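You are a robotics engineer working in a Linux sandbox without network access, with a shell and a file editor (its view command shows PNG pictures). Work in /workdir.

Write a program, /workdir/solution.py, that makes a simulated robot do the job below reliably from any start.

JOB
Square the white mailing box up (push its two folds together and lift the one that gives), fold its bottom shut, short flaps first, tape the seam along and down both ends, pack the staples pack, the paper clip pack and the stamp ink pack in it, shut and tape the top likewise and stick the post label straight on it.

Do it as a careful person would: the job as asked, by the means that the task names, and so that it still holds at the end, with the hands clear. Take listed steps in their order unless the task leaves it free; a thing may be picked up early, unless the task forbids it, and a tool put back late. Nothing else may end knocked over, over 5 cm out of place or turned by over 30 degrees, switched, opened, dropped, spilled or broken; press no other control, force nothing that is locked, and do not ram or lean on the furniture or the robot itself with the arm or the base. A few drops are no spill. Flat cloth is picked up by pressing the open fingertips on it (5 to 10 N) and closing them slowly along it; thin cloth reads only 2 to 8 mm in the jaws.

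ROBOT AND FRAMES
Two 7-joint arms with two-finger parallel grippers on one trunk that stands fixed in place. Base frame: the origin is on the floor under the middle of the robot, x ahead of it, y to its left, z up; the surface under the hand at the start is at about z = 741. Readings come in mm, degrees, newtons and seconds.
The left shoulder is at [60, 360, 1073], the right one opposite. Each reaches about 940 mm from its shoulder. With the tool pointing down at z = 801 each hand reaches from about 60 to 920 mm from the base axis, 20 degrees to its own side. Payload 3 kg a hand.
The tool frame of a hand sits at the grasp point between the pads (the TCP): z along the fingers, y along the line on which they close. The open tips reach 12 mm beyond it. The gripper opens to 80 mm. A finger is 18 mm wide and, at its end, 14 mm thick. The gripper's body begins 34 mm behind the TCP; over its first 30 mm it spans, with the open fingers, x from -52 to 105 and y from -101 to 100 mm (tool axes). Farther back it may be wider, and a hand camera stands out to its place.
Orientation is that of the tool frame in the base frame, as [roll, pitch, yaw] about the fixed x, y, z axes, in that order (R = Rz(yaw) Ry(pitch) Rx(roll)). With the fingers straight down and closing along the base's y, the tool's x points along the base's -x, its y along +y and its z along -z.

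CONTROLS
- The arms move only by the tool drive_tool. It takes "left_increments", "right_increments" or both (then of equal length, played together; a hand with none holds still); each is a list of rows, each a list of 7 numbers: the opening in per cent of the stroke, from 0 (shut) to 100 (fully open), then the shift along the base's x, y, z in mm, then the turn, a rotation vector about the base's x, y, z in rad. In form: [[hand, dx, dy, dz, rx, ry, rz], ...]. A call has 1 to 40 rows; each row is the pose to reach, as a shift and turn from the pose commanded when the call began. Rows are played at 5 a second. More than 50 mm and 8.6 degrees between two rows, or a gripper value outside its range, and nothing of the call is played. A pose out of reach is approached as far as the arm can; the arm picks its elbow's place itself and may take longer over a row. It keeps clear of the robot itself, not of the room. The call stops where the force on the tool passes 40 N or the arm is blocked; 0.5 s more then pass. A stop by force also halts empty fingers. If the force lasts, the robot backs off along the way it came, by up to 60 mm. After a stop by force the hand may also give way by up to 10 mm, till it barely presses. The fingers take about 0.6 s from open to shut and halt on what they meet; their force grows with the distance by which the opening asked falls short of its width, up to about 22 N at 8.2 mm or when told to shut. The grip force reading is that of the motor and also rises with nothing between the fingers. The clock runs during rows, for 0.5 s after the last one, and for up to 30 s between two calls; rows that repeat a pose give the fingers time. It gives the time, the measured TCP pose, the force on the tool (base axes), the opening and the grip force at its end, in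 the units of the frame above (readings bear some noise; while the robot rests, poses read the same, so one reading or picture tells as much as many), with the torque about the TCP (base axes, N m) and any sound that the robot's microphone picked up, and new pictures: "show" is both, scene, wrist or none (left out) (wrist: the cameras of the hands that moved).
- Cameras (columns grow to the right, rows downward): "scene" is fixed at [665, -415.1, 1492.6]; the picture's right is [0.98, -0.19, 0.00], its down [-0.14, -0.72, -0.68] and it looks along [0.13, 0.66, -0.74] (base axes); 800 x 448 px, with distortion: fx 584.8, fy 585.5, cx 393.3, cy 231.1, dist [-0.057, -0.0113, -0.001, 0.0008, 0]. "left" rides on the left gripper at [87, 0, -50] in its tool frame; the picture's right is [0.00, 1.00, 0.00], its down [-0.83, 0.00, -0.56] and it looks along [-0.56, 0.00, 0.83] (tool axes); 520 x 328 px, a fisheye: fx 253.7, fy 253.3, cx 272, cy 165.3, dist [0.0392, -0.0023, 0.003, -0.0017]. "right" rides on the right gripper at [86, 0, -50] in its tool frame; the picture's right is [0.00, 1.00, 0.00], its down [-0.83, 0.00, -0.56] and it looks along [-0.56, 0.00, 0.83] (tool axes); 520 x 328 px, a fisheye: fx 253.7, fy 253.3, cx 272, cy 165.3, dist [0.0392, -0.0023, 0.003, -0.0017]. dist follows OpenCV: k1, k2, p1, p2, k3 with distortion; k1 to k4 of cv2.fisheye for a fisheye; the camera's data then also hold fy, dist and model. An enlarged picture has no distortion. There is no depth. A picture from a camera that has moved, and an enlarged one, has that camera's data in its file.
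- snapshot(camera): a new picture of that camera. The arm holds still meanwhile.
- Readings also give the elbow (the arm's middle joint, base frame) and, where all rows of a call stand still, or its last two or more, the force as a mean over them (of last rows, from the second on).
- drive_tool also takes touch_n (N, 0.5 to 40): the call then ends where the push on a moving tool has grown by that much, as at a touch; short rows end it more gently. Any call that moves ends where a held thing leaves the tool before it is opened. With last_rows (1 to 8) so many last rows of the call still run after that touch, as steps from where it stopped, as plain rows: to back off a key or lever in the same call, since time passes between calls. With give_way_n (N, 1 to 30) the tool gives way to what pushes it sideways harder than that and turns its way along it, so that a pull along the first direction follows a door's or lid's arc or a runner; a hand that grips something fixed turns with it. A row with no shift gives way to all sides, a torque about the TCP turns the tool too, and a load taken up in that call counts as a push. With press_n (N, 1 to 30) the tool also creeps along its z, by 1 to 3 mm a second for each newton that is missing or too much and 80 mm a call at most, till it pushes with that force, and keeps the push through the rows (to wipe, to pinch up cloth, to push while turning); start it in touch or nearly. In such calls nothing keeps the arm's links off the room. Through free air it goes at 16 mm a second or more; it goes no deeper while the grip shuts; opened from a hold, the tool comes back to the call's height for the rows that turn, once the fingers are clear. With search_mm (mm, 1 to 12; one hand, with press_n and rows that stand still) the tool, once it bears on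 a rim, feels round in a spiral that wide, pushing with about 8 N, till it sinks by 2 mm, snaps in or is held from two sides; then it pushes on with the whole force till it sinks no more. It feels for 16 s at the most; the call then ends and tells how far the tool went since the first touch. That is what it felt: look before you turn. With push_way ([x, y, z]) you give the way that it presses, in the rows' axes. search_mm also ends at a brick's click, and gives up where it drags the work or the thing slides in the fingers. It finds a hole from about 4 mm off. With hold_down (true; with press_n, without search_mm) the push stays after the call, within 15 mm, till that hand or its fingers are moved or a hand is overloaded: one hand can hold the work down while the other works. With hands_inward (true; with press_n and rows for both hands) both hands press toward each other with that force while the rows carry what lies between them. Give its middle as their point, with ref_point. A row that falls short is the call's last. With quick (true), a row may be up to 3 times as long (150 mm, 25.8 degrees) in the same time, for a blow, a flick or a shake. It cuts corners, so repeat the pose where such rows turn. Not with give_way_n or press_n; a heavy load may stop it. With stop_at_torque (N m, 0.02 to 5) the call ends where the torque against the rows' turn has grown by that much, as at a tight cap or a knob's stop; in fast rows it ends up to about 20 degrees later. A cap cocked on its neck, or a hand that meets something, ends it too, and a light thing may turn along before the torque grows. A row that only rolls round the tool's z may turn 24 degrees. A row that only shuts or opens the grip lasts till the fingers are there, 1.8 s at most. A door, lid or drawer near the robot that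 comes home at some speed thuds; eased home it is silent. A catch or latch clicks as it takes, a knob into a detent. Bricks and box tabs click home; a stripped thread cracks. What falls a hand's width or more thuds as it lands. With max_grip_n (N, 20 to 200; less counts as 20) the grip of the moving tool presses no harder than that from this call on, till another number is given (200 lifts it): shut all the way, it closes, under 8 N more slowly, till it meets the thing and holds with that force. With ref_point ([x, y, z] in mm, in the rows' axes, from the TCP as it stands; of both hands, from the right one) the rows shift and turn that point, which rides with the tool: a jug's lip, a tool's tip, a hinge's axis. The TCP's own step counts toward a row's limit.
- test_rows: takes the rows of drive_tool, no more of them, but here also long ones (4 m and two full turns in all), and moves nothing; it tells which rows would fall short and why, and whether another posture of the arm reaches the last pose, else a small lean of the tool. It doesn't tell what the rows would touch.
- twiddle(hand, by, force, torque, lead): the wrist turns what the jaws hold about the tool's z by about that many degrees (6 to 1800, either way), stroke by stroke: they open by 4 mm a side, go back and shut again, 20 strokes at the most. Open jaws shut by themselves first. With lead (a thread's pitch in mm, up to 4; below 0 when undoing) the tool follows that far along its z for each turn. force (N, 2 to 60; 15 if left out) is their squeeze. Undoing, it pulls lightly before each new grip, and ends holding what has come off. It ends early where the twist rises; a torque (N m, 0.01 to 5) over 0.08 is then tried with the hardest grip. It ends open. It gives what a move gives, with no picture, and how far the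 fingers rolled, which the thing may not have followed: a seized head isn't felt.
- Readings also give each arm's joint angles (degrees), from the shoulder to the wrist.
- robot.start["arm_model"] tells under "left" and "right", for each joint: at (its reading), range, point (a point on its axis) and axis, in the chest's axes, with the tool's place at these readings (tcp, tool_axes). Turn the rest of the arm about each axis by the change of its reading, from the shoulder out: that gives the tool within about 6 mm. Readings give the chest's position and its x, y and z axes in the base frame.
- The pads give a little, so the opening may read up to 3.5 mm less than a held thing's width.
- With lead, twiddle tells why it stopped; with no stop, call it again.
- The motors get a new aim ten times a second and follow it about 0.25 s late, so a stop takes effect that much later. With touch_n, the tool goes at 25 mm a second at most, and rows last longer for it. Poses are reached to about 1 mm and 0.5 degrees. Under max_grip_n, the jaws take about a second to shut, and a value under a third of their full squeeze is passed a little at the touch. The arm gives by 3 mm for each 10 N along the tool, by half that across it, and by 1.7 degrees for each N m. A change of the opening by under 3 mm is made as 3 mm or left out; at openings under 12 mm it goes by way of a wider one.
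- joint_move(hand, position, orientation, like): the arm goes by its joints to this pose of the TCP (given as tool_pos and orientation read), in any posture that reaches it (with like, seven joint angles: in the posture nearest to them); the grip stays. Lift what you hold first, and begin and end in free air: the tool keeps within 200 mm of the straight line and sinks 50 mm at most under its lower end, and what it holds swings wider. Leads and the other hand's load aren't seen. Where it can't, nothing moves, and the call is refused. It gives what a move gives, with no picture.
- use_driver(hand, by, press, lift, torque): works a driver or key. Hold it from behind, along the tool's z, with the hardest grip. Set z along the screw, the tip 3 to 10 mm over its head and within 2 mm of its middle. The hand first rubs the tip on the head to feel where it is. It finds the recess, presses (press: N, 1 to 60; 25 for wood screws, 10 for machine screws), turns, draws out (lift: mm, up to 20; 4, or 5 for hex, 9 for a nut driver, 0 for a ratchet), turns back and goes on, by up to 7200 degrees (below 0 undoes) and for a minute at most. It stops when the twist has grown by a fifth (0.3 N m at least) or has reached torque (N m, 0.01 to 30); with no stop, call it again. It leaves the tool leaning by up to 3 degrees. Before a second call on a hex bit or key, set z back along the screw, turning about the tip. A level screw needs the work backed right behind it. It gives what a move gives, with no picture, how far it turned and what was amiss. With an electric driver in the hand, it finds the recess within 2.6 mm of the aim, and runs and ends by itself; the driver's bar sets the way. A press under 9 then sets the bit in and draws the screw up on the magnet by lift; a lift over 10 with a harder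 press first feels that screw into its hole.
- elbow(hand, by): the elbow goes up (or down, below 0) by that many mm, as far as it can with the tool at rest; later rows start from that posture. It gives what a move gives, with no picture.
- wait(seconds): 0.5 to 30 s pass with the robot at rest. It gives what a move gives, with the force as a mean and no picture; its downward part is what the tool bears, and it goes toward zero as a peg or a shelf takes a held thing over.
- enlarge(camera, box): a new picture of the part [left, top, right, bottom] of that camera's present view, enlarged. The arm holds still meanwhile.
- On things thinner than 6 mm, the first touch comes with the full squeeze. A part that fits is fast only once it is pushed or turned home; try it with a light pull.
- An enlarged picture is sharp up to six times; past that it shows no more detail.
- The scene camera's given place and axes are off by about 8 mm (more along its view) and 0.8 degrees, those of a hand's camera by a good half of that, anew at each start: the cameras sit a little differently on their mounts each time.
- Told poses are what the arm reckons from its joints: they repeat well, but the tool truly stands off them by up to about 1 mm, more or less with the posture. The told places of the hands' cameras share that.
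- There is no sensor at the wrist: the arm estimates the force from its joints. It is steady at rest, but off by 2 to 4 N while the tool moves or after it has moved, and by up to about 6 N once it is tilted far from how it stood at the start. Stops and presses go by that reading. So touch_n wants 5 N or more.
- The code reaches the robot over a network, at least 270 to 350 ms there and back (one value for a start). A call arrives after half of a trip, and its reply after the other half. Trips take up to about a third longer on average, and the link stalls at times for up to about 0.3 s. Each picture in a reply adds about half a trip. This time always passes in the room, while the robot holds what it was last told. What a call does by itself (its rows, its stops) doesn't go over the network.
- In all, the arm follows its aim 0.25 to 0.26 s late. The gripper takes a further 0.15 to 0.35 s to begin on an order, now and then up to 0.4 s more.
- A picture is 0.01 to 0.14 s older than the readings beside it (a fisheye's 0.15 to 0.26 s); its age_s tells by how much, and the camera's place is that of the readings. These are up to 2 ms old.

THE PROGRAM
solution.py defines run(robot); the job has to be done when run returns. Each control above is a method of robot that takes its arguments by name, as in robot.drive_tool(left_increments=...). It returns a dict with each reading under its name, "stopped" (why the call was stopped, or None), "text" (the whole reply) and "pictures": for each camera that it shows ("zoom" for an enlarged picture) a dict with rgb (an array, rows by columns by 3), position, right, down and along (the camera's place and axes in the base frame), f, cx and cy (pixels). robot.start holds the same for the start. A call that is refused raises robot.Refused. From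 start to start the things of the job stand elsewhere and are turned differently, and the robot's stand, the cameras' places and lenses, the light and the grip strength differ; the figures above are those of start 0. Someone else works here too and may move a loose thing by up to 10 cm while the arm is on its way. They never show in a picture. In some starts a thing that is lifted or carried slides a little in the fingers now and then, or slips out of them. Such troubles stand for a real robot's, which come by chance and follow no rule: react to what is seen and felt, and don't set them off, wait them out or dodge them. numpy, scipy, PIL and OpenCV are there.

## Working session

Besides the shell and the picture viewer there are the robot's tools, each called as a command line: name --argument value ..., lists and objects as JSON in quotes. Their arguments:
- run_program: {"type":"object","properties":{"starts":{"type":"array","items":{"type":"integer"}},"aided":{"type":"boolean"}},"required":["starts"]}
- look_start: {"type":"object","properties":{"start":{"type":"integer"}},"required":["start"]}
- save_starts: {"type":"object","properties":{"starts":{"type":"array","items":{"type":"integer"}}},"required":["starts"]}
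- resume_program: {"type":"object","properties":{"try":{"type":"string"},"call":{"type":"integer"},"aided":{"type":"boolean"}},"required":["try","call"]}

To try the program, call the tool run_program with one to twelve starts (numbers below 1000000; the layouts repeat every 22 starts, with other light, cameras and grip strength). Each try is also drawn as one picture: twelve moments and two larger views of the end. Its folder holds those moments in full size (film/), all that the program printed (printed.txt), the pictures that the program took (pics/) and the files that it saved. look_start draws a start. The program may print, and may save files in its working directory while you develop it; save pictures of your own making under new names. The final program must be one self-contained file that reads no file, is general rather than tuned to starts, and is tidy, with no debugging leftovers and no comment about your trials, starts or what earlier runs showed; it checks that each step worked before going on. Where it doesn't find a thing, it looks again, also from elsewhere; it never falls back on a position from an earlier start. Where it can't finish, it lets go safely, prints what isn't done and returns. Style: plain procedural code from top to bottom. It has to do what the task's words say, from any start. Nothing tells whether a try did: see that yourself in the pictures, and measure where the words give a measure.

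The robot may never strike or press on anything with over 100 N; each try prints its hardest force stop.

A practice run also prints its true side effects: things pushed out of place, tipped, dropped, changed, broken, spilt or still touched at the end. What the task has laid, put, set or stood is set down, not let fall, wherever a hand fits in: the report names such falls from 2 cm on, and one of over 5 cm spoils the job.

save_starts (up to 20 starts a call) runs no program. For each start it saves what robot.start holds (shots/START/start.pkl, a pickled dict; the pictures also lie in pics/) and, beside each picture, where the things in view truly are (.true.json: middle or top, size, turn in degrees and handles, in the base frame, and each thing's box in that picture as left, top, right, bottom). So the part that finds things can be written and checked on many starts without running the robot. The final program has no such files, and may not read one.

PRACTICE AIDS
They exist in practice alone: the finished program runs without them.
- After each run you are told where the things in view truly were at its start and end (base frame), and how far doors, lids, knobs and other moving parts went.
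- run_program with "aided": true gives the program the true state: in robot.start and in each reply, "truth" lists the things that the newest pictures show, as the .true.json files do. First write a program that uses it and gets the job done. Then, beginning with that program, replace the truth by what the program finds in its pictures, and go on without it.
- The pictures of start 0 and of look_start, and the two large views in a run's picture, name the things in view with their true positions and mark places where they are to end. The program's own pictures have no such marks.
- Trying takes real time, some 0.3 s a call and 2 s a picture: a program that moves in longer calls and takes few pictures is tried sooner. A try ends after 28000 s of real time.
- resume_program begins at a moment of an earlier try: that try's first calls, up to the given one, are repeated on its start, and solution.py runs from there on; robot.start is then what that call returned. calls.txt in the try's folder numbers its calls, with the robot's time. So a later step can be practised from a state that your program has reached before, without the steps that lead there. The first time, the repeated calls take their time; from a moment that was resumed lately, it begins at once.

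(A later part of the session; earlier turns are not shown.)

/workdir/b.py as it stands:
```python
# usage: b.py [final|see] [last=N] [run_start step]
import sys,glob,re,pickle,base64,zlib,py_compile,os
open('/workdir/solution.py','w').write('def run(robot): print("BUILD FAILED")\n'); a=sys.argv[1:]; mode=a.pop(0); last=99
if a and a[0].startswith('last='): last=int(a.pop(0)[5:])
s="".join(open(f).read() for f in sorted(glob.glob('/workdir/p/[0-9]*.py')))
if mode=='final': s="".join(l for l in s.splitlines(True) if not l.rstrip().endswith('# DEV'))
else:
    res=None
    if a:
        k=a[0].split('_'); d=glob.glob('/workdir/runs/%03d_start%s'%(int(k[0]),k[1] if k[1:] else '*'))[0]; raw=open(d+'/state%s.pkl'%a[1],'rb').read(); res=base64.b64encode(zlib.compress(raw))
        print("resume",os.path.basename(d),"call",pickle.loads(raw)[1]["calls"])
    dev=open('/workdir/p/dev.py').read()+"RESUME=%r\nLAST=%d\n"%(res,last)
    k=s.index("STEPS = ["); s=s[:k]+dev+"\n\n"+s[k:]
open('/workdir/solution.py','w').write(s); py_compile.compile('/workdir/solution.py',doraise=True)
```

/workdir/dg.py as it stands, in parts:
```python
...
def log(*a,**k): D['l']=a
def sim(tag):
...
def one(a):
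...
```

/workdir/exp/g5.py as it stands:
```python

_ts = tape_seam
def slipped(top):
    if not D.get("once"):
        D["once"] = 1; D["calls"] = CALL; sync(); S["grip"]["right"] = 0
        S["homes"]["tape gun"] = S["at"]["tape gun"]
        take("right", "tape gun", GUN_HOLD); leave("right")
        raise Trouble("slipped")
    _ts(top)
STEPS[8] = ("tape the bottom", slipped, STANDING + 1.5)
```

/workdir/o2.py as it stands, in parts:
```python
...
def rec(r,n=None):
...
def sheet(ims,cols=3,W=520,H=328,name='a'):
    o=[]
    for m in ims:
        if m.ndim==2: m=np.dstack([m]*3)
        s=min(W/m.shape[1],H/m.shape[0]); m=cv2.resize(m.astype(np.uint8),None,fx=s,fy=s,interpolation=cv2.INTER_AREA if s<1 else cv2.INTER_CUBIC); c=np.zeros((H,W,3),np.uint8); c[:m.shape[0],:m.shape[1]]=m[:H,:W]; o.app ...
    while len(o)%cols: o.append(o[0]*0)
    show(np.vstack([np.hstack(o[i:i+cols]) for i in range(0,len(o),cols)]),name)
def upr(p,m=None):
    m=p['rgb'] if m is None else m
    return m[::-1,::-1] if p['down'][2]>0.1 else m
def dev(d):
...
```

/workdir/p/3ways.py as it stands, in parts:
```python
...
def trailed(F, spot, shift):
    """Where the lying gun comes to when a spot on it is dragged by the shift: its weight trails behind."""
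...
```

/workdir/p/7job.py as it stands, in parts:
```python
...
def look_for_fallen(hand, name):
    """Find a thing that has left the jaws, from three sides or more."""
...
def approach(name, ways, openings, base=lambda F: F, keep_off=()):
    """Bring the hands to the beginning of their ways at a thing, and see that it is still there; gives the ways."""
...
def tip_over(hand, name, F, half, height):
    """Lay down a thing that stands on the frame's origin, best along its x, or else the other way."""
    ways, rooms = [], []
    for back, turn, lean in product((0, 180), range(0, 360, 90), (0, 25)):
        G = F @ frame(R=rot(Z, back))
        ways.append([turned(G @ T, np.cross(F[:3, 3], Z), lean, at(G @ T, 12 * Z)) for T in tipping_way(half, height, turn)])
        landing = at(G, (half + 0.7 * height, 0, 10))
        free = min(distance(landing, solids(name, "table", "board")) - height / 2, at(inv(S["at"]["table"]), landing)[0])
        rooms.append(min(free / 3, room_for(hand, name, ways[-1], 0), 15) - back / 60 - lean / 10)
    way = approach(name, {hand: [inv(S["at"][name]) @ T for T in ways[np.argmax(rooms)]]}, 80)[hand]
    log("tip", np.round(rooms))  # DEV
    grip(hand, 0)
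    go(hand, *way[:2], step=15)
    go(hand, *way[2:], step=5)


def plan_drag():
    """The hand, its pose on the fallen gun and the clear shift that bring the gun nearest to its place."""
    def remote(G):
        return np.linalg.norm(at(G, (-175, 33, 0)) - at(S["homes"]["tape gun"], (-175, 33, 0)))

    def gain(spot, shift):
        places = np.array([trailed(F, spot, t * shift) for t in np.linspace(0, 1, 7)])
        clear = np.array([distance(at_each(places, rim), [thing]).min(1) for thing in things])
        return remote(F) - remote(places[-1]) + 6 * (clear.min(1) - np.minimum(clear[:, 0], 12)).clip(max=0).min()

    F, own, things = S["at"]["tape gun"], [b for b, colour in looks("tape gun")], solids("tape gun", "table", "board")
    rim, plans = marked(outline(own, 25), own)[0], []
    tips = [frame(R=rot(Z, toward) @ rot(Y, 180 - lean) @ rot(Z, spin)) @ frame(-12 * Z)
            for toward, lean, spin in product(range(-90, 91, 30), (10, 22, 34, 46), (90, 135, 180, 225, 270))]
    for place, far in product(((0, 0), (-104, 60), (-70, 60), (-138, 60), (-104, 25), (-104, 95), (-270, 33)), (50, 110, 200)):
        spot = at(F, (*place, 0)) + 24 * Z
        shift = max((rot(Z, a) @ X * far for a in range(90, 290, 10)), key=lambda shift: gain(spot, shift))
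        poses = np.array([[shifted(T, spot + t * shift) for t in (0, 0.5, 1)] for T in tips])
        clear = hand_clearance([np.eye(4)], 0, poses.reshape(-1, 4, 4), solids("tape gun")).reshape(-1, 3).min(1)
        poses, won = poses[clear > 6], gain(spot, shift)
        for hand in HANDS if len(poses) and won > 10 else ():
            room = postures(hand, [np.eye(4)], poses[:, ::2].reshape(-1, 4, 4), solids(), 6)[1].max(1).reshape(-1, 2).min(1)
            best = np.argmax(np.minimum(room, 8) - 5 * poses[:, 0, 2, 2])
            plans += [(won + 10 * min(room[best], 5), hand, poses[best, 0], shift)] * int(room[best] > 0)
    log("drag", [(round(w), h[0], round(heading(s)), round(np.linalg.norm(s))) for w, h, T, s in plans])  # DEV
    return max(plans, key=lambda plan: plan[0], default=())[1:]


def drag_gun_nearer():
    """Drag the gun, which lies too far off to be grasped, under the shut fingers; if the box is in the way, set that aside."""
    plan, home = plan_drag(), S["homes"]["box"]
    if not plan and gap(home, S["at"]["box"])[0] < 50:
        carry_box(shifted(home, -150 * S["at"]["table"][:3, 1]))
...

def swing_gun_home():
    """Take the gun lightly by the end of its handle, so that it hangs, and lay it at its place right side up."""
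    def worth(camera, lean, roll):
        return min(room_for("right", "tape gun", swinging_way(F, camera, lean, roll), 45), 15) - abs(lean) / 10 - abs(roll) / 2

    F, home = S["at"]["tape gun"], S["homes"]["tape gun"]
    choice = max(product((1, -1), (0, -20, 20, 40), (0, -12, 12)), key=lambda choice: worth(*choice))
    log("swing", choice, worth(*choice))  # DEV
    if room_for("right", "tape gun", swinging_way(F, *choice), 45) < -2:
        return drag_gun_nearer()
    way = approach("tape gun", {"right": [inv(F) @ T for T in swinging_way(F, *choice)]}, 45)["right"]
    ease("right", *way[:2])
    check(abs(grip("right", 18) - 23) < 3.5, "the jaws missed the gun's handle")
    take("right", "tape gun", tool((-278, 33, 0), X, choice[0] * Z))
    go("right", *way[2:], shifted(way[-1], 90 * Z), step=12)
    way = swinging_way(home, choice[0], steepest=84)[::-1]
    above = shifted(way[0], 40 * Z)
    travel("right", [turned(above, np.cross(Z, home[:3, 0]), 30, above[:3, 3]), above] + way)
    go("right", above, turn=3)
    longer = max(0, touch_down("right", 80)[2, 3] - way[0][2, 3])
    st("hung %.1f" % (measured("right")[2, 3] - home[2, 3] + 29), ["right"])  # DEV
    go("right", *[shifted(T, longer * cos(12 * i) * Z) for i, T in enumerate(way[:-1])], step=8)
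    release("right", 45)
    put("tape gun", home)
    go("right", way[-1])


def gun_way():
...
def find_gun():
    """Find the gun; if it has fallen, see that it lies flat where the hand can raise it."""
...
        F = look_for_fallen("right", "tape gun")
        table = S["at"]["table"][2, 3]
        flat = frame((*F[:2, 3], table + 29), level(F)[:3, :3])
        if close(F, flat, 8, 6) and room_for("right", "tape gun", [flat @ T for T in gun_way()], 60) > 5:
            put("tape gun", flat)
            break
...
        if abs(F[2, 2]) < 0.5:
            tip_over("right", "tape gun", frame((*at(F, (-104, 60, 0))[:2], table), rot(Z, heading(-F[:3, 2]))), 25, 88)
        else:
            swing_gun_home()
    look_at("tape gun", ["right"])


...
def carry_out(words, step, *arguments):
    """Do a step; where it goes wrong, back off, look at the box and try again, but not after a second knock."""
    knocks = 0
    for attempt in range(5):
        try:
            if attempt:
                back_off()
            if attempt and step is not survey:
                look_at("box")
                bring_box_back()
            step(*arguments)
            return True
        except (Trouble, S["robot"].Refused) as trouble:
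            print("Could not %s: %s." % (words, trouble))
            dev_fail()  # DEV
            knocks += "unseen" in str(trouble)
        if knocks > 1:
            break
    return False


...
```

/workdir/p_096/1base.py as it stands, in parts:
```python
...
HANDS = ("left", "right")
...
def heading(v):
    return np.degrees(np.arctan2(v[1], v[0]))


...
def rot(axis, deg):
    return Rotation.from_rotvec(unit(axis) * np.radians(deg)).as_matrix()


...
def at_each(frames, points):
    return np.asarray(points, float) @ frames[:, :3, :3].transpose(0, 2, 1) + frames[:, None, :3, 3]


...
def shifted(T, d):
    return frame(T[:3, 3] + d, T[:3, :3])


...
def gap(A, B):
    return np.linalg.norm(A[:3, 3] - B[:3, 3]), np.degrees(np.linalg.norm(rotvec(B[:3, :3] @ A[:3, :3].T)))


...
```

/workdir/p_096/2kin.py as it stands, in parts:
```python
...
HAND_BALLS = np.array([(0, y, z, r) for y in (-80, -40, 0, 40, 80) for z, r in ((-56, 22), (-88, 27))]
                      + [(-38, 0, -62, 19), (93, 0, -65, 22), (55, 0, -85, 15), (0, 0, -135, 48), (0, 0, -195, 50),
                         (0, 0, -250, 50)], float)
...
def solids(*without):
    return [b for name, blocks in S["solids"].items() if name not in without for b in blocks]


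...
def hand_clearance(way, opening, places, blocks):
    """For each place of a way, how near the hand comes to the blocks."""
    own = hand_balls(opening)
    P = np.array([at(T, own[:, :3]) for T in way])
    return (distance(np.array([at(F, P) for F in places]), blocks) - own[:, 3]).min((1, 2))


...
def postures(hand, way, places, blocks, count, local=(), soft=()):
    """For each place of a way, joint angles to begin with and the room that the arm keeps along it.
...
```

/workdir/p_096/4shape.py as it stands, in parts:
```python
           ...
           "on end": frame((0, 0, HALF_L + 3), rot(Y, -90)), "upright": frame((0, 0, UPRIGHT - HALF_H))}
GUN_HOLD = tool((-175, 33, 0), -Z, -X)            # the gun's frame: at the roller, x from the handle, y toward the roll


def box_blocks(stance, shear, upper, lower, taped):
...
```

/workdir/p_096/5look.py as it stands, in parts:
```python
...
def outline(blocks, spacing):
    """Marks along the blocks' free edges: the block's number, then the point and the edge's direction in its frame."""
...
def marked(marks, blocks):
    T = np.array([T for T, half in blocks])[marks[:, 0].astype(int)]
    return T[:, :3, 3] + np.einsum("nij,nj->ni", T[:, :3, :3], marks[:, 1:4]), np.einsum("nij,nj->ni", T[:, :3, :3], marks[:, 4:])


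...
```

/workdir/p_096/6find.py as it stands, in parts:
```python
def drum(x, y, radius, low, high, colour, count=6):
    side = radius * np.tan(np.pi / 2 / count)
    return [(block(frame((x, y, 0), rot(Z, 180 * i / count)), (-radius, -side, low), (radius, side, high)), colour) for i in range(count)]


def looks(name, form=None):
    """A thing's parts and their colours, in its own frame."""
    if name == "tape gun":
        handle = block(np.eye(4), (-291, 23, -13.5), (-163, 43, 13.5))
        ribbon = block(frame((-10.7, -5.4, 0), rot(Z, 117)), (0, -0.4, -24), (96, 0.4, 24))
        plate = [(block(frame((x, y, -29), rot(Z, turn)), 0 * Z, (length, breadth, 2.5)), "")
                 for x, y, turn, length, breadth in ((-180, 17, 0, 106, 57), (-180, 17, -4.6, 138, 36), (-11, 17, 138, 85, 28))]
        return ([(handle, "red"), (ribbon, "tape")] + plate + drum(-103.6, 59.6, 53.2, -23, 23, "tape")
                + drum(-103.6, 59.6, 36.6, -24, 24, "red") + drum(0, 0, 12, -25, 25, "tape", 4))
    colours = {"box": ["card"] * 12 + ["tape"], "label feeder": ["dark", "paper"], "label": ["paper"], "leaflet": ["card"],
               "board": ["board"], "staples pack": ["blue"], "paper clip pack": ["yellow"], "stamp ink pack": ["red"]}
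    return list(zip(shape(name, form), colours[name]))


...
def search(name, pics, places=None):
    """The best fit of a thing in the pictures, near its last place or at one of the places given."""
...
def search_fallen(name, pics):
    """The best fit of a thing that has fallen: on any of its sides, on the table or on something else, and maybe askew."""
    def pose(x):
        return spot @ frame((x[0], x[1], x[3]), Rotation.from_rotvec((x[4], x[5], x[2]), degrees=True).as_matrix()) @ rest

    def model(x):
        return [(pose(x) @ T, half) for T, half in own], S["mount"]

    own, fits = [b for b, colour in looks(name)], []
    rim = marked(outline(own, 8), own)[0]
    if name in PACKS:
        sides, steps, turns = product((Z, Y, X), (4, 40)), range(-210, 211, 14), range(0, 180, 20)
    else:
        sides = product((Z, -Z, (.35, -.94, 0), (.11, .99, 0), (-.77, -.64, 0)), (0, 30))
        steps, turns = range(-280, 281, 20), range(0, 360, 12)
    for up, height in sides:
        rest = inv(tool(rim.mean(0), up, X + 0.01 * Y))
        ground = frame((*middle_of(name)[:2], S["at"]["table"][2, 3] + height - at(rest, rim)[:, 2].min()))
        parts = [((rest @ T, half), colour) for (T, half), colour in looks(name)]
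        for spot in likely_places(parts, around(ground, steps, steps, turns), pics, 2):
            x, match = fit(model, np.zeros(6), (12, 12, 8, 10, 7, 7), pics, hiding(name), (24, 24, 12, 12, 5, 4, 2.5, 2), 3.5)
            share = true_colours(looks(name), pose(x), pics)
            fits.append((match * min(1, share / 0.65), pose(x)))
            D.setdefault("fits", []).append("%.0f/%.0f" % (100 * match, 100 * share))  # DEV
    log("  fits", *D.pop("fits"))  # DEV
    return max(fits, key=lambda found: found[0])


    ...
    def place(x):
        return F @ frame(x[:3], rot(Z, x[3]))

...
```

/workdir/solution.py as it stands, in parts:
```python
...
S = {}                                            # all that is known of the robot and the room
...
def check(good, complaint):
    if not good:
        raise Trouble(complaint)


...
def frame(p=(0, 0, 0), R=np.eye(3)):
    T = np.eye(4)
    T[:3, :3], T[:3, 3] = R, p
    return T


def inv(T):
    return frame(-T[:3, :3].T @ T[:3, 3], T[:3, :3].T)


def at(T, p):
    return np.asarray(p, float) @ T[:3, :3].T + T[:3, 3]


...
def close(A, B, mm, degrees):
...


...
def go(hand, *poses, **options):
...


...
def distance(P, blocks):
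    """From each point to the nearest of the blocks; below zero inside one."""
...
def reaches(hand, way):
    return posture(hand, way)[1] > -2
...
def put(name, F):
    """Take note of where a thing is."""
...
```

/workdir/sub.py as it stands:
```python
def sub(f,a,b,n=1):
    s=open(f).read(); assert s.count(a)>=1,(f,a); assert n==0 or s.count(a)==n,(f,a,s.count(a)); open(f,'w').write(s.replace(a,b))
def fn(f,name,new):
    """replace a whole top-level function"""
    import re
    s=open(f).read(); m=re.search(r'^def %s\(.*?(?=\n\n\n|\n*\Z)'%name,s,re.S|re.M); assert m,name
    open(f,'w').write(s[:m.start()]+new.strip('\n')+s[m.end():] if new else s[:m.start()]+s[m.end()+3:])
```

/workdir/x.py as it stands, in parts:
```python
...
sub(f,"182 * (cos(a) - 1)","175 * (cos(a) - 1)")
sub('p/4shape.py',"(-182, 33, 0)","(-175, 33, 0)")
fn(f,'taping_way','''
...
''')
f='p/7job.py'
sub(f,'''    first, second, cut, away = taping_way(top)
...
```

View /workdir/runs/101_start63/film.png

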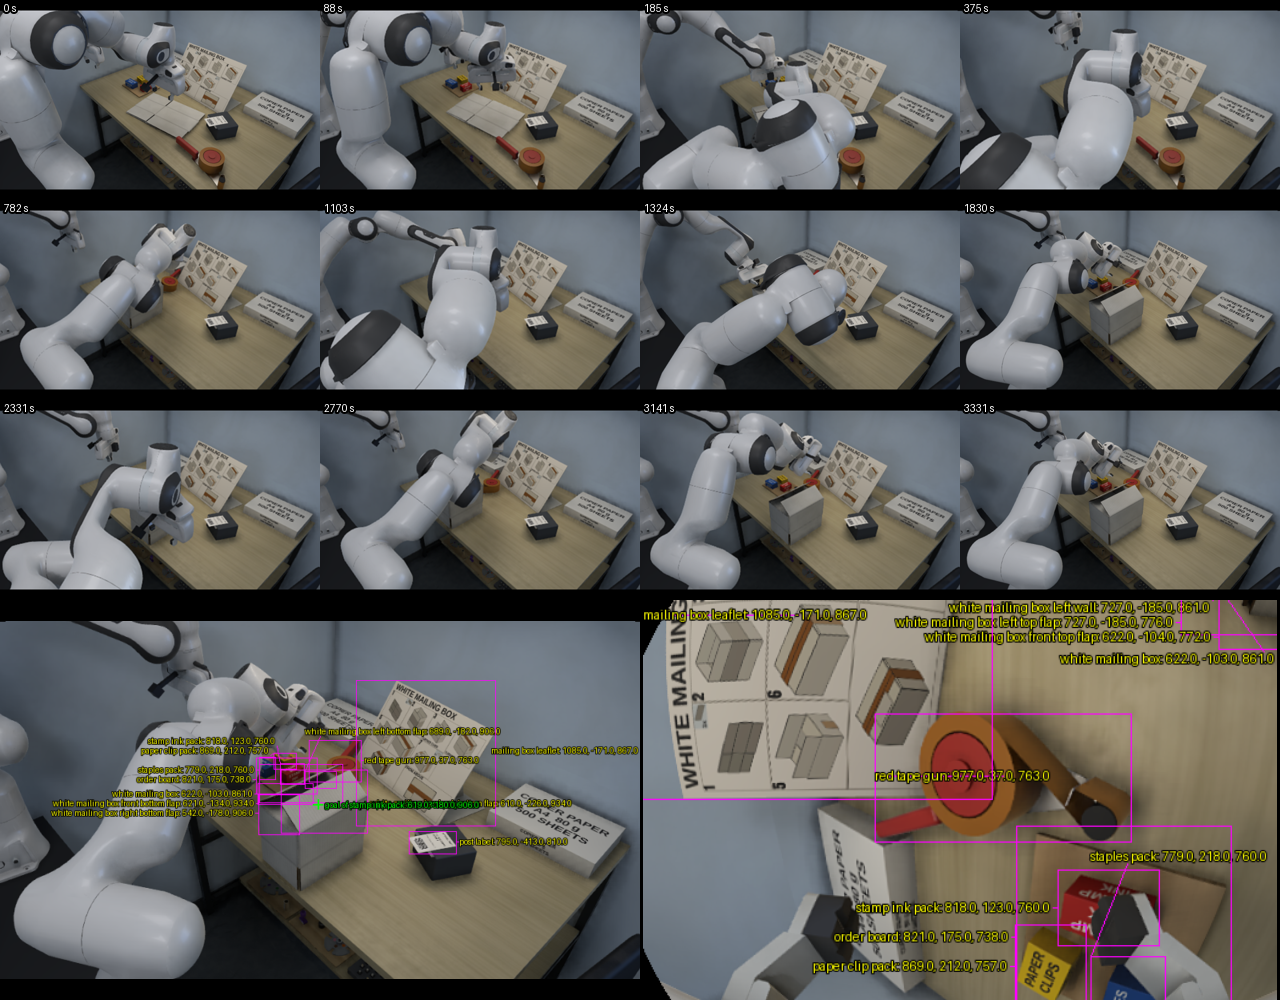

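```bash
cd /workdir && python3 - <<'E'
from sub import *
f='p/7job.py'
sub(f,'''product(((0, 0), (-104, 60), (-70, 60), (-138, 60), (-104, 25), (-104, 95), (-270, 33)), (50, 110, 200))''',
'''product(((-104, 60), (-68, 60), (-140, 60), (-104, 24), (-104, 96), (-270, 33)), (60, 120, 200))''')
sub(f,'''    for attempt in range(7 * ("tape gun" in S["homes"])):
        F = look_for_fallen("right", "tape gun")
''','''    F = np.eye(4)
    for attempt in range(7 * ("tape gun" in S["homes"])):
        before, F = F, look_for_fallen("right", "tape gun")
''')
sub(f,'''check(attempt < 6, "the tape gun does not lie flat")''','''check(attempt < 6 and not close(before, F, 15, 10), "the tape gun does not lie flat within reach")''')
E
python3 b.py see last=8 80_63 8 && (cat exp/g5.py; echo "CALL=256") >> solution.py
```

```text
resume 080_start63 call 225
```

resume_program --try "080_start63" --call 256 --aided true

```text
start 63: the program ran to its end; ended at 873 s after 105 calls; force stops 0; side effects: none; picture: runs/102_start63/film.png
truly, at the start (base frame, mm): white mailing box middle [717.0, -62.0, 736.0], turned -83.0 degrees; staples pack middle [779.0, 219.0, 760.0], turned -90.0 degrees; white mailing box inside top [672.0, -67.0, 813.0], turned -83.0 degrees; paper clip pack middle [869.0, 212.0, 757.0], turned -100.0 degrees; stamp ink pack middle [817.0, 121.0, 760.0], turned -6.0 degrees; post label middle [795.0, -413.0, 810.0], turned -121.0 degrees; white mailing box back bottom flap middle [647.0, -222.0, 745.0], turned to 0.0 degrees (shut 90.0, open 0.0); white mailing box right bottom flap middle [656.0, -256.0, 739.0], turned to -0.0 degrees (shut 90.0, open 0.0); white mailing box back wall middle [736.0, -211.0, 745.0], turned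 to 178.0 degrees (shut 90.0, open 0.0); white mailing box right wall middle [740.0, -246.0, 739.0], turned to 2.0 degrees (shut 90.0, open 0.0); red tape gun middle [602.0, -484.0, 763.0], turned -97.0 degrees; white mailing box front bottom flap middle [629.0, -73.0, 736.0], turned to 0.0 degrees (shut 90.0, open 0.0); white mailing box left bottom flap middle [628.0, -38.0, 743.0], turned to 0.0 degrees (shut 90.0, open 0.0); white mailing box back top flap middle [824.0, -199.0, 745.0], turned to 0.0 degrees (shut 90.0, open 0.0); label feeder middle [823.0, -430.0, 772.0], turned -121.0 degrees; white mailing box left wall middle [712.0, -27.0, 743.0], turned to 2.0 degrees (shut 90.0, open 0.0)
truly, at the end (base frame, mm): white mailing box middle [633.0, 47.0, 861.0], turned 177.0 degrees; staples pack middle [779.0, 219.0, 760.0], turned -90.0 degrees; paper clip pack middle [869.0, 212.0, 757.0], turned -100.0 degrees; stamp ink pack middle [817.0, 121.0, 760.0], turned -6.0 degrees; post label middle [795.0, -413.0, 810.0], turned -121.0 degrees; white mailing box left bottom flap middle [700.0, -31.0, 906.0], turned to 92.5 degrees (shut 90.0, open 0.0); white mailing box left wall middle [738.0, -35.0, 861.0], turned to 87.7 degrees (shut 90.0, open 0.0); white mailing box front bottom flap middle [632.0, 17.0, 934.0], turned to 53.3 degrees (shut 90.0, open 0.0); white mailing box back bottom flap middle [621.0, -75.0, 934.0], turned to 53.3 degrees (shut 90.0, open 0.0); red tape gun middle [970.0, -9.0, 812.0], turned -159.0 degrees; white mailing box left top flap middle [738.0, -35.0, 776.0], turned to 1.0 degrees (shut 90.0, open 0.0); white mailing box back wall middle [620.0, -106.0, 861.0], turned to 92.3 degrees (shut 90.0, open 0.0); white mailing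 box right bottom flap middle [553.0, -27.0, 906.0], turned to 93.2 degrees (shut 90.0, open 0.0); white mailing box right wall middle [515.0, -24.0, 861.0], turned to 87.7 degrees (shut 90.0, open 0.0); white mailing box front top flap middle [633.0, 47.0, 772.0], turned to 0.9 degrees (shut 90.0, open 0.0); white mailing box back top flap middle [620.0, -106.0, 772.0], turned to 0.2 degrees (shut 90.0, open 0.0)
truly, parts that move: white mailing box back bottom flap turns from 90 (shut) to 0 (open) degrees: 0 at the start, 0 to 90.4 on the way, 53.3 at the end; white mailing box right bottom flap turns from 90 (shut) to 0 (open) degrees: -0 at the start, -0 to 93.3 on the way, 93.2 at the end; white mailing box back wall turns from 90 (shut) to 0 (open) degrees: 178 at the start, 92.2 to 178 on the way, 92.3 at the end; white mailing box right wall turns from 90 (shut) to 0 (open) degrees: 2 at the start, 2 to 87.8 on the way, 87.7 at the end; white mailing box front bottom flap turns from 90 (shut) to 0 (open) degrees: 0 at the start, 0 to 90.4 on the way, 53.3 at the end; white mailing box left bottom flap turns from 90 (shut) to 0 (open) degrees: 0 at the start, 0 to 92.5 on the way, 92.5 at the end; white mailing box back top flap turns from 90 (shut) to 0 (open) degrees: 0 at the start, 0 to 0.9 on the way, 0.2 at the end; white mailing box left wall turns from 90 (shut) to 0 (open) degrees: 2 at the start, 2 to 87.8 on the way, 87.7 at the end
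Could not tape the bottom: slipped.
  call 256
Could not tape the bottom: the right arm cannot reach its work.
  call 292
Could not tape the bottom: the right arm cannot reach its work.
  call 317
Could not tape the bottom: the right arm cannot reach its work.
  call 337
Could not tape the bottom: the right arm cannot reach its work.
  call 358
Not done: tape the bottom; turn it over; spread the top's long flaps; turn it for packing; pack the staples pack; pack the paper clip pack; pack the stamp ink pack; fold the top's short flaps; turn it back for taping; fold the top's long flaps; tape the top; stick the label on; press the label down
end: step 8 calls 361 clock 854 real 337
```

```bash
cd /workdir && grep -E "fallen|drag|on gun|pressed|hung|tip|thud" runs/102_start63/log.txt | cut -c1-165 | head -8; python3 - <<'E'
exec(open('/workdir/o2.py').read())
d=rec('102_63',2); print(d['kind'],len(d['pics']))
for n in range(1,6):
    d=rec('102_63',n)
    if d['kind']=='fallen' and len(d['pics'])==3: sheet([upr(p) for p in dev(d)]); break
E
```

```text
260 !!   ! 260 drive_tool heard: thud
281 !!   fallen tape gun rec 30 0.36 at [1056.2   19.3  824.9] true [970.0, -9.0, 812.0] up [-7.4 -6.7  0. ] yaw -146
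282 !!   fallen tape gun rec 31 0.39 at [1031.4   -2.4  796.1] true [970.0, -9.0, 812.0] up [ -0.2 -10.    0. ] yaw -168
285 !!   fallen tape gun rec 32 0.36 at [1082.8  -16.2  810.2] true [970.0, -9.0, 812.0] up [1.2 9.9 0.8] yaw -166
289 !!   fallen tape gun rec 33 0.39 at [984.1 -15.1 785.8] true [970.0, -9.0, 812.0] up [ 2.6 -9.6  0.3] yaw -174
292 !!   fallen tape gun rec 34 0.69 at [972.3  -8.6 808.8] true [970.0, -9.0, 812.0] up [-4.3 -9.  -0. ] yaw -158
    tip_over("right", "tape gun", frame((*at(F, (-104, 60, 0))[:2], table), rot(Z, heading(-F[:3, 2]))), 25, 88)
  File "solution.py", line 1557, in tip_over
locate 2
```

View /workdir/v/a.png

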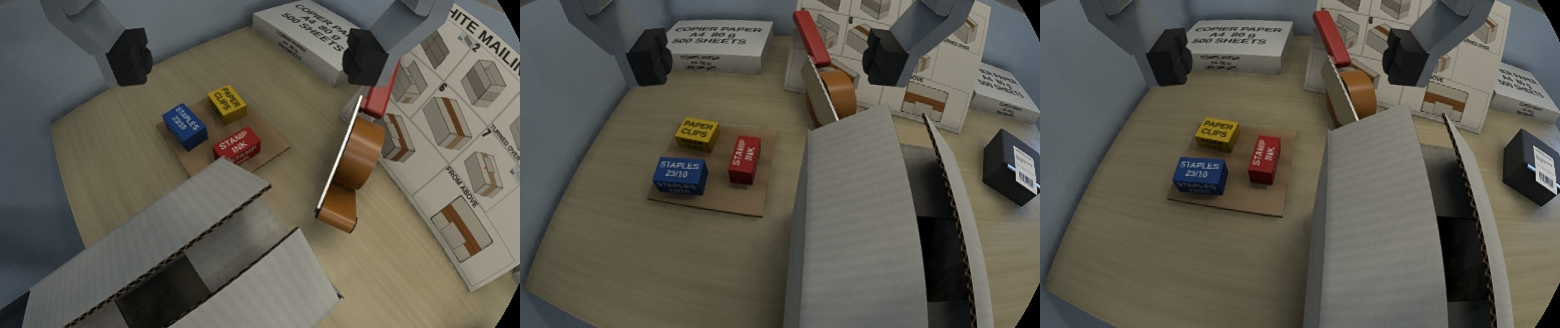

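```bash
cd /workdir && python3 - <<'E'
from sub import *
f='p/7job.py'
sub(f,'''best along its x, or else the other way."""''','''best along its x, or else the other way, if the hand reaches it."""''')
sub(f,'''    way = approach(name, {hand: [inv(S["at"][name]) @ T for T in ways[np.argmax(rooms)]]}, 80)[hand]
''','''    if not reaches(hand, ways[np.argmax(rooms)]):
        return False
    way = approach(name, {hand: [inv(S["at"][name]) @ T for T in ways[np.argmax(rooms)]]}, 80)[hand]
''')
sub(f,'''    go(hand, *way[2:], step=5)


def plan_drag''','''    go(hand, *way[2:], step=5)
    return True


def plan_drag''')
sub(f,'''        return drag_gun_nearer()
''','''        return False
''')
sub(f,'''    put("tape gun", home)
    go("right", way[-1])
''','''    put("tape gun", home)
    go("right", way[-1])
    return True
''')
sub(f,'''"""Take the gun lightly by the end of its handle, so that it hangs, and lay it at its place right side up."""''',
'''"""If the hand reaches its handle's end, take the gun lightly there, so that it hangs, and lay it at its place right side up."""''')
sub(f,'''            tip_over("right", "tape gun", frame(''','''            done = tip_over("right", "tape gun", frame(''')
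sub(f,'''            swing_gun_home()
''','''            done = swing_gun_home()
        if not done:
            drag_gun_nearer()
''')
sub(f,'''        spot = at(F, (*place, 0)) + 24 * Z
''','''        plumb = at(F, (*place, 0)) + np.outer(range(110), Z)
        spot = plumb[distance(at(inv(F), plumb), own) < 0][-1]
''')
sub('p/6find.py','''(.11, .99, 0), (-.77, -.64, 0))''','''(.11, .99, 0), (-.77, -.64, 0), (-.43, -.9, 0))''')
E
python3 b.py see last=8 80_63 8 && (cat exp/g5.py; echo "CALL=256") >> solution.py
```

```text
resume 080_start63 call 225
```

resume_program --try "080_start63" --call 256 --aided true

```text
start 63: the program ran to its end; ended at 1195 s after 307 calls; force stops 0; side effects: none; picture: runs/103_start63/film.png
truly, at the start (base frame, mm): white mailing box middle [717.0, -62.0, 736.0], turned -83.0 degrees; staples pack middle [779.0, 219.0, 760.0], turned -90.0 degrees; white mailing box inside top [672.0, -67.0, 813.0], turned -83.0 degrees; paper clip pack middle [869.0, 212.0, 757.0], turned -100.0 degrees; stamp ink pack middle [817.0, 121.0, 760.0], turned -6.0 degrees; post label middle [795.0, -413.0, 810.0], turned -121.0 degrees; white mailing box back bottom flap middle [647.0, -222.0, 745.0], turned to 0.0 degrees (shut 90.0, open 0.0); white mailing box right bottom flap middle [656.0, -256.0, 739.0], turned to -0.0 degrees (shut 90.0, open 0.0); white mailing box back wall middle [736.0, -211.0, 745.0], turned to 178.0 degrees (shut 90.0, open 0.0); white mailing box right wall middle [740.0, -246.0, 739.0], turned to 2.0 degrees (shut 90.0, open 0.0); red tape gun middle [602.0, -484.0, 763.0], turned -97.0 degrees; white mailing box front bottom flap middle [629.0, -73.0, 736.0], turned to 0.0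 degrees (shut 90.0, open 0.0); white mailing box left bottom flap middle [628.0, -38.0, 743.0], turned to 0.0 degrees (shut 90.0, open 0.0); white mailing box back top flap middle [824.0, -199.0, 745.0], turned to 0.0 degrees (shut 90.0, open 0.0); label feeder middle [823.0, -430.0, 772.0], turned -121.0 degrees; white mailing box left wall middle [712.0, -27.0, 743.0], turned to 2.0 degrees (shut 90.0, open 0.0)
truly, at the end (base frame, mm): white mailing box middle [624.0, -104.0, 861.0], turned 177.0 degrees; staples pack middle [779.0, 219.0, 760.0], turned -90.0 degrees; paper clip pack middle [869.0, 212.0, 757.0], turned -100.0 degrees; stamp ink pack middle [817.0, 121.0, 760.0], turned -6.0 degrees; post label middle [795.0, -413.0, 810.0], turned -121.0 degrees; white mailing box front bottom flap middle [622.0, -135.0, 934.0], turned to 53.2 degrees (shut 90.0, open 0.0); white mailing box back bottom flap middle [611.0, -226.0, 934.0], turned to 53.2 degrees (shut 90.0, open 0.0); white mailing box right bottom flap middle [543.0, -178.0, 906.0], turned to 93.2 degrees (shut 90.0, open 0.0); white mailing box back wall middle [609.0, -257.0, 861.0], turned to 92.6 degrees (shut 90.0, open 0.0); white mailing box right wall middle [505.0, -175.0, 861.0], turned to 87.4 degrees (shut 90.0, open 0.0); white mailing box left bottom flap middle [690.0, -183.0, 906.0], turned to 92.5 degrees (shut 90.0, open 0.0); white mailing box front top flap middle [624.0, -105.0, 772.0], turned to 0.9 degrees (shut 90.0, open 0.0); white mailing box right top flap middle [505.0, -175.0, 776.0], turned to -0.0 degrees (shut 90.0, open 0.0); white mailing box back top flap middle [609.0, -257.0, 772.0], turned to 0.2 degrees (shut 90.0, open 0.0)
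truly, parts that move: white mailing box back bottom flap turns from 90 (shut) to 0 (open) degrees: 0 at the start, 0 to 90.4 on the way, 53.2 at the end; white mailing box right bottom flap turns from 90 (shut) to 0 (open) degrees: -0 at the start, -0 to 93.3 on the way, 93.2 at the end; white mailing box back wall turns from 90 (shut) to 0 (open) degrees: 178 at the start, 92.2 to 178 on the way, 92.6 at the end; white mailing box right wall turns from 90 (shut) to 0 (open) degrees: 2 at the start, 2 to 87.8 on the way, 87.4 at the end; white mailing box front bottom flap turns from 90 (shut) to 0 (open) degrees: 0 at the start, 0 to 90.4 on the way, 53.2 at the end; white mailing box left bottom flap turns from 90 (shut) to 0 (open) degrees: 0 at the start, 0 to 92.5 on the way, 92.5 at the end; white mailing box back top flap turns from 90 (shut) to 0 (open) degrees: 0 at the start, 0 to 0.9 on the way, 0.2 at the end; white mailing box left wall turns from 90 (shut) to 0 (open) degrees: 2 at the start, 2 to 87.8 on the way, 87.4 at the end
Could not tape the bottom: slipped.
  call 256
Could not tape the bottom: the tape gun lies beyond both arms' reach.
  call 316
Could not tape the bottom: the tape gun lies beyond both arms' reach.
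  call 397
Could not tape the bottom: the tape gun lies beyond both arms' reach.
  call 478
Could not tape the bottom: the tape gun lies beyond both arms' reach.
  call 560
Not done: tape the bottom; turn it over; spread the top's long flaps; turn it for packing; pack the staples pack; pack the paper clip pack; pack the stamp ink pack; fold the top's short flaps; turn it back for taping; fold the top's long flaps; tape the top; stick the label on; press the label down
end: step 8 calls 563 clock 1187 real 556
```

```bash
cd /workdir; cat > dg3.py <<'E'
exec(open('/workdir/o2.py').read())
for n in range(1,40):
    d=rec('103_63',n)
    if d['kind']=='fail' and d['call']>300: break
F=S['at']['tape gun']; print(F.round(2), S['at']['box'][:3,3], at(F,(-104,60,0)))
import inspect,re
src=open('/workdir/p/7job.py').read(); s=re.search(r'^def plan_drag.*?(?=\n\n\n)',src,re.S|re.M).group(0)
s=s.replace("        for hand in HANDS if len(poses) and won > 10 else ():","        print(place,far,spot.round(),round(heading(shift)),round(won),len(poses))\n        for hand in HANDS if len(poses) else ():").replace("            plans +=","            print('     ',hand,room.max().round())\n            plans +=")
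exec(s); plan_drag()
E
python3 dg3.py | paste -sd' ' | sed 's/ (/\n(/g; s/  */ /g'
```

```text
[[ -0.9 0.4 -0. 815.1] [ -0.4 -0.9 -0. 28.9] [ -0. -0. 1. 761.4] [ 0. 0. 0. 1. ]] [ 614.5 -178.8 734. ] [933.9 11.6 761.5]
(-104, 60) 60 [934. 12. 785.] -130 47 100 left -35.0 right -46.0
(-104, 60) 120 [934. 12. 785.] -120 108 82 left -37.0 right -53.0
(-104, 60) 200 [934. 12. 785.] -110 176 71 left -80.0 right -53.0
(-68, 60) 60 [900. -2. 785.] -160 46 106 left -5.0 right -10.0
(-68, 60) 120 [900. -2. 785.] -150 99 41 left -5.0 right -52.0
(-68, 60) 200 [900. -2. 785.] -110 170 40 left -64.0 right -21.0
(-140, 60) 60 [967. 25. 786.] -140 45 51 left -65.0 right -84.0
(-140, 60) 120 [967. 25. 786.] -120 110 48 left -69.0 right -95.0
(-140, 60) 200 [967. 25. 786.] -130 205 13 left -84.0 right -161.0
(-104, 24) 60 [921. 45. 786.] -130 35 112 left -7.0 right -50.0
(-104, 24) 120 [921. 45. 786.] -130 91 87 left -7.0 right -50.0
(-104, 24) 200 [921. 45. 786.] -120 170 21 left -50.0 right -126.0
(-104, 96) 60 [947. -22. 785.] -150 41 72 left -59.0 right -52.0
(-104, 96) 120 [947. -22. 785.] -150 107 35 left -66.0 right -76.0
(-104, 96) 200 [947. -22. 785.] -140 194 0
(-270, 33) 60 [1078. 98. 775.] -140 42 0
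(-270, 33) 120 [1078. 98. 775.] -150 93 0
(-270, 33) 200 [1078. 98. 775.] -140 140 0 drag []
```

```bash
cd /workdir && python3 - <<'E'
from sub import *
f='p/7job.py'
fn(f,'plan_drag','''
def plan_drag():
    """The hand, its pose on the fallen gun's roll or handle, and the clear shift that bring the gun nearest to its place."""
    def remote(G):
        return gap(G @ GUN_HOLD, S["homes"]["tape gun"] @ GUN_HOLD)[0]

    def gain(spot, shift):
        places = np.array([trailed(F, spot, t * shift) for t in np.linspace(0, 1, 7)])
        clear = np.array([distance(at_each(places, rim), [thing]).min(1) for thing in solids("tape gun", "table", "board")])
        return remote(F) - remote(places[-1]) + 6 * min(0, np.min(clear.min(1) - np.minimum(clear[:, 0], 12)))

    F, own, plans = S["at"]["tape gun"], [b for b, colour in looks("tape gun")], []
    rim = marked(outline(own, 25), own)[0]
    points = [(-270, 33, 0), ROLL] + [ROLL + rot(Z, a) @ X * 43 for a in range(0, 360, 45)]
    tips = [frame(R=rot(Z, toward) @ rot(Y, 180 - lean) @ rot(Z, spin)) @ frame(-12 * Z)
            for toward, lean, spin in product(range(-90, 91, 30), (10, 28, 44, 58), range(90, 271, 45))]
    for point, far in product(points, (60, 120, 200)):
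        plumb = at(F, point) + np.outer(range(110), Z)
        spot = plumb[distance(at(inv(F), plumb), own) < 0][-1]
        shift = max((rot(Z, a) @ X * far for a in range(90, 290, 10)), key=lambda shift: gain(spot, shift))
        poses = np.array([[shifted(T, spot + t * shift) for t in (0, 0.5, 1)] for T in tips])
        over_gun = np.min(distance(at_each(inv(F) @ poses[:, 0], HAND_BALLS[:, :3]), own) - HAND_BALLS[:, 3], 1)
        clear = hand_clearance([np.eye(4)], 0, poses.reshape(-1, 4, 4), solids("tape gun")).reshape(-1, 3).min(1)
        poses, won = poses[(clear > 6) & (over_gun > 0)], gain(spot, shift)
        for hand in HANDS if len(poses) and won > 10 else ():
            room = postures(hand, [np.eye(4)], poses[:, ::2].reshape(-1, 4, 4), solids(), 6)[1].max(1).reshape(-1, 2).min(1)
            best = np.argmax(np.minimum(room, 8) - 5 * poses[:, 0, 2, 2])
            if room[best] > 0:
                plans.append((won + 10 * min(room[best], 5), hand, poses[best, 0], shift))
    log("drag", sorted([(round(w), h[0], round(heading(s)), round(np.linalg.norm(s))) for w, h, T, s in plans])[::-1][:4])  # DEV
    return max(plans, key=lambda plan: plan[0], default=())[1:]
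''')
sub(f,'at(F, (-104, 60, 0))','at(F, ROLL)')
sub('p/4shape.py','''y toward the roll
''','''y toward the roll
ROLL = (-103.6, 59.6, 0)                          # the middle of its roll
''')
sub('p/6find.py','drum(-103.6, 59.6, ','drum(*ROLL[:2], ',2)
E
cat > dg3.py <<'E'
import dg
from dg import *
def two(a):
    if a[0]!='r': return one(a)
    for n in range(1,40):
        d=rec(a[1],n)
        if d['kind']=='fail' and d['call']>280: break
    return sim(a[1])
from multiprocessing import Pool
jobs=[('r','103_63'),('r','102_63'),('',0,0)]+[('099_start163',8,c) for c in (1,2,3)]+[('083_start%d'%s,st,c) for s,st,c in ((124,8,1),(124,8,2),(124,8,3),(124,18,1),(126,8,3),(129,18,1))]
for r in Pool(2).imap(two,jobs): print(*r,sep=' | ')
E
python3 dg3.py
```

```text
103_63 | l u-73 lean44 60@-160 6s | l u-104 lean44 200@-170 6s | SWINGmultiprocessing.pool.RemoteTraceback: 
"""
Traceback (most recent call last):
  File "/workdir/dg3.py", line 8, in two
    return sim(a[1])
  File "/workdir/dg.py", line 12, in sim
    try: hand,on,shift=plan_drag()
         ^^^^^^^^^^^^^
ValueError: not enough values to unpack (expected 3, got 0)
"""

The above exception was the direct cause of the following exception:

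Traceback (most recent call last):
  File "/workdir/dg3.py", line 11, in <module>
    for r in Pool(2).imap(two,jobs): print(*r,sep=' | ')
             ~~~~~~~~~~~~^^^^^^^^^^
ValueError: not enough values to unpack (expected 3, got 0)
```

```bash
cd /workdir && python3 - <<'E'
from sub import *
sub('dg.py','''        try: hand,on,shift=plan_drag()
        except Trouble as e: return out+['none %.0fs'%(time.time()-t)]
''','''        plan=plan_drag()
        if not plan and 'aside' not in out:
            out.append('aside'); put('box',shifted(S['at']['box'],-150*S['at']['table'][:3,1])); plan=plan_drag()
        if not plan: return out+['none']
        hand,on,shift=plan
''')
E
python3 dg3.py; python3 b.py see last=8 80_63 8 && (cat exp/g5.py; echo "CALL=256") >> solution.py
```

```text
103_63 | l u-73 lean44 60@-160 6s | l u-104 lean44 200@-170 6s | SWING
102_63 | aside | none
63 real | aside | l u-61 lean44 120@-140 11s | l u-73 lean44 200@170 5s | none
099_start163 8 c1 | l u-73 lean28 60@-140 5s | l u-73 lean28 60@-130 6s | l u-134 lean28 60@-100 4s | r u-61 lean44 200@-110 4s | r u-134 lean10 200@-110 10s | FETCH
099_start163 8 c2 | r u-61 lean58 200@-120 6s | r u-104 lean10 200@-120 9s | SWING
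099_start163 8 c3 | aside | l u-61 lean28 120@-150 7s | l u-134 lean28 120@-100 4s | r u-104 lean28 200@-110 3s | r u-104 lean10 200@-130 8s | SWING
083_start124 8 c1 | aside | none
083_start124 8 c2 | r u-61 lean58 200@-130 6s | r u-61 lean10 200@-130 8s | SWING
083_start124 8 c3 | aside | none
083_start124 18 c1 | aside | none
083_start126 8 c3 | aside | l u-73 lean28 60@-170 10s | l u-104 lean44 120@150 3s | l u-73 lean58 120@-100 2s | r u-270 lean10 200@-120 2s | SWING
083_start129 18 c1 | aside | none
resume 080_start63 call 225
```

resume_program --try "080_start63" --call 256 --aided true

```text
start 63: the program ran to its end; ended at 1514 s after 309 calls; force stops 0; side effects: none; picture: runs/104_start63/film.png
truly, at the start (base frame, mm): white mailing box middle [717.0, -62.0, 736.0], turned -83.0 degrees; staples pack middle [779.0, 219.0, 760.0], turned -90.0 degrees; white mailing box inside top [672.0, -67.0, 813.0], turned -83.0 degrees; paper clip pack middle [869.0, 212.0, 757.0], turned -100.0 degrees; stamp ink pack middle [817.0, 121.0, 760.0], turned -6.0 degrees; post label middle [795.0, -413.0, 810.0], turned -121.0 degrees; white mailing box back bottom flap middle [647.0, -222.0, 745.0], turned to 0.0 degrees (shut 90.0, open 0.0); white mailing box right bottom flap middle [656.0, -256.0, 739.0], turned to -0.0 degrees (shut 90.0, open 0.0); white mailing box back wall middle [736.0, -211.0, 745.0], turned to 178.0 degrees (shut 90.0, open 0.0); white mailing box right wall middle [740.0, -246.0, 739.0], turned to 2.0 degrees (shut 90.0, open 0.0); red tape gun middle [602.0, -484.0, 763.0], turned -97.0 degrees; white mailing box front bottom flap middle [629.0, -73.0, 736.0], turned to 0.0 degrees (shut 90.0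, open 0.0); white mailing box left bottom flap middle [628.0, -38.0, 743.0], turned to 0.0 degrees (shut 90.0, open 0.0); white mailing box back top flap middle [824.0, -199.0, 745.0], turned to 0.0 degrees (shut 90.0, open 0.0); label feeder middle [823.0, -430.0, 772.0], turned -121.0 degrees; white mailing box left wall middle [712.0, -27.0, 743.0], turned to 2.0 degrees (shut 90.0, open 0.0)
truly, at the end (base frame, mm): white mailing box middle [635.0, 41.0, 861.0], turned 176.0 degrees; staples pack middle [779.0, 219.0, 760.0], turned -90.0 degrees; white mailing box inside top [629.0, -35.0, 906.0], turned 176.0 degrees; paper clip pack middle [869.0, 212.0, 757.0], turned -100.0 degrees; stamp ink pack middle [817.0, 121.0, 760.0], turned -6.0 degrees; post label middle [794.0, -417.0, 810.0], turned -120.0 degrees; white mailing box front bottom flap middle [632.0, 11.0, 935.0], turned to 53.2 degrees (shut 90.0, open 0.0); white mailing box back bottom flap middle [619.0, -81.0, 935.0], turned to 53.1 degrees (shut 90.0, open 0.0); white mailing box left bottom flap middle [700.0, -39.0, 906.0], turned to 92.3 degrees (shut 90.0, open 0.0); white mailing box right bottom flap middle [552.0, -31.0, 906.0], turned to 93.1 degrees (shut 90.0, open 0.0); white mailing box right wall middle [514.0, -27.0, 861.0], turned to 87.7 degrees (shut 90.0, open 0.0); white mailing box back wall middle [617.0, -112.0, 861.0], turned to 92.3 degrees (shut 90.0, open 0.0); white mailing box front top flap middle [635.0, 40.0, 772.0], turned to 1.0 degrees (shut 90.0, open 0.0); white mailing box right top flap middle [514.0, -27.0, 776.0], turned to -0.0 degrees (shut 90.0, open 0.0); white mailing box back top flap middle [617.0, -111.0, 772.0], turned to 0.4 degrees (shut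 90.0, open 0.0); red tape gun middle [855.0, -5.0, 763.0], turned 168.0 degrees
truly, parts that move: white mailing box back bottom flap turns from 90 (shut) to 0 (open) degrees: 0 at the start, 0 to 90.4 on the way, 53.1 at the end; white mailing box right bottom flap turns from 90 (shut) to 0 (open) degrees: -0 at the start, -0 to 93.3 on the way, 93.1 at the end; white mailing box back wall turns from 90 (shut) to 0 (open) degrees: 178 at the start, 91.9 to 178 on the way, 92.3 at the end; white mailing box right wall turns from 90 (shut) to 0 (open) degrees: 2 at the start, 2 to 88.1 on the way, 87.7 at the end; white mailing box front bottom flap turns from 90 (shut) to 0 (open) degrees: 0 at the start, 0 to 90.4 on the way, 53.2 at the end; white mailing box left bottom flap turns from 90 (shut) to 0 (open) degrees: 0 at the start, 0 to 92.5 on the way, 92.3 at the end; white mailing box back top flap turns from 90 (shut) to 0 (open) degrees: 0 at the start, 0 to 0.9 on the way, 0.4 at the end; white mailing box left wall turns from 90 (shut) to 0 (open) degrees: 2 at the start, 2 to 87.9 on the way, 87.7 at the end
Could not tape the bottom: slipped.
  call 256
Could not tape the bottom: the tape gun lies beyond both arms' reach.
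  call 399
Could not tape the bottom: the tape gun was not found again.
  call 490
Could not tape the bottom: the tape gun was not found again.
  call 525
Could not tape the bottom: the tape gun was not found again.
  call 562
Not done: tape the bottom; turn it over; spread the top's long flaps; turn it for packing; pack the staples pack; pack the paper clip pack; pack the stamp ink pack; fold the top's short flaps; turn it back for taping; fold the top's long flaps; tape the top; stick the label on; press the label down
end: step 8 calls 565 clock 1494 real 1005
```

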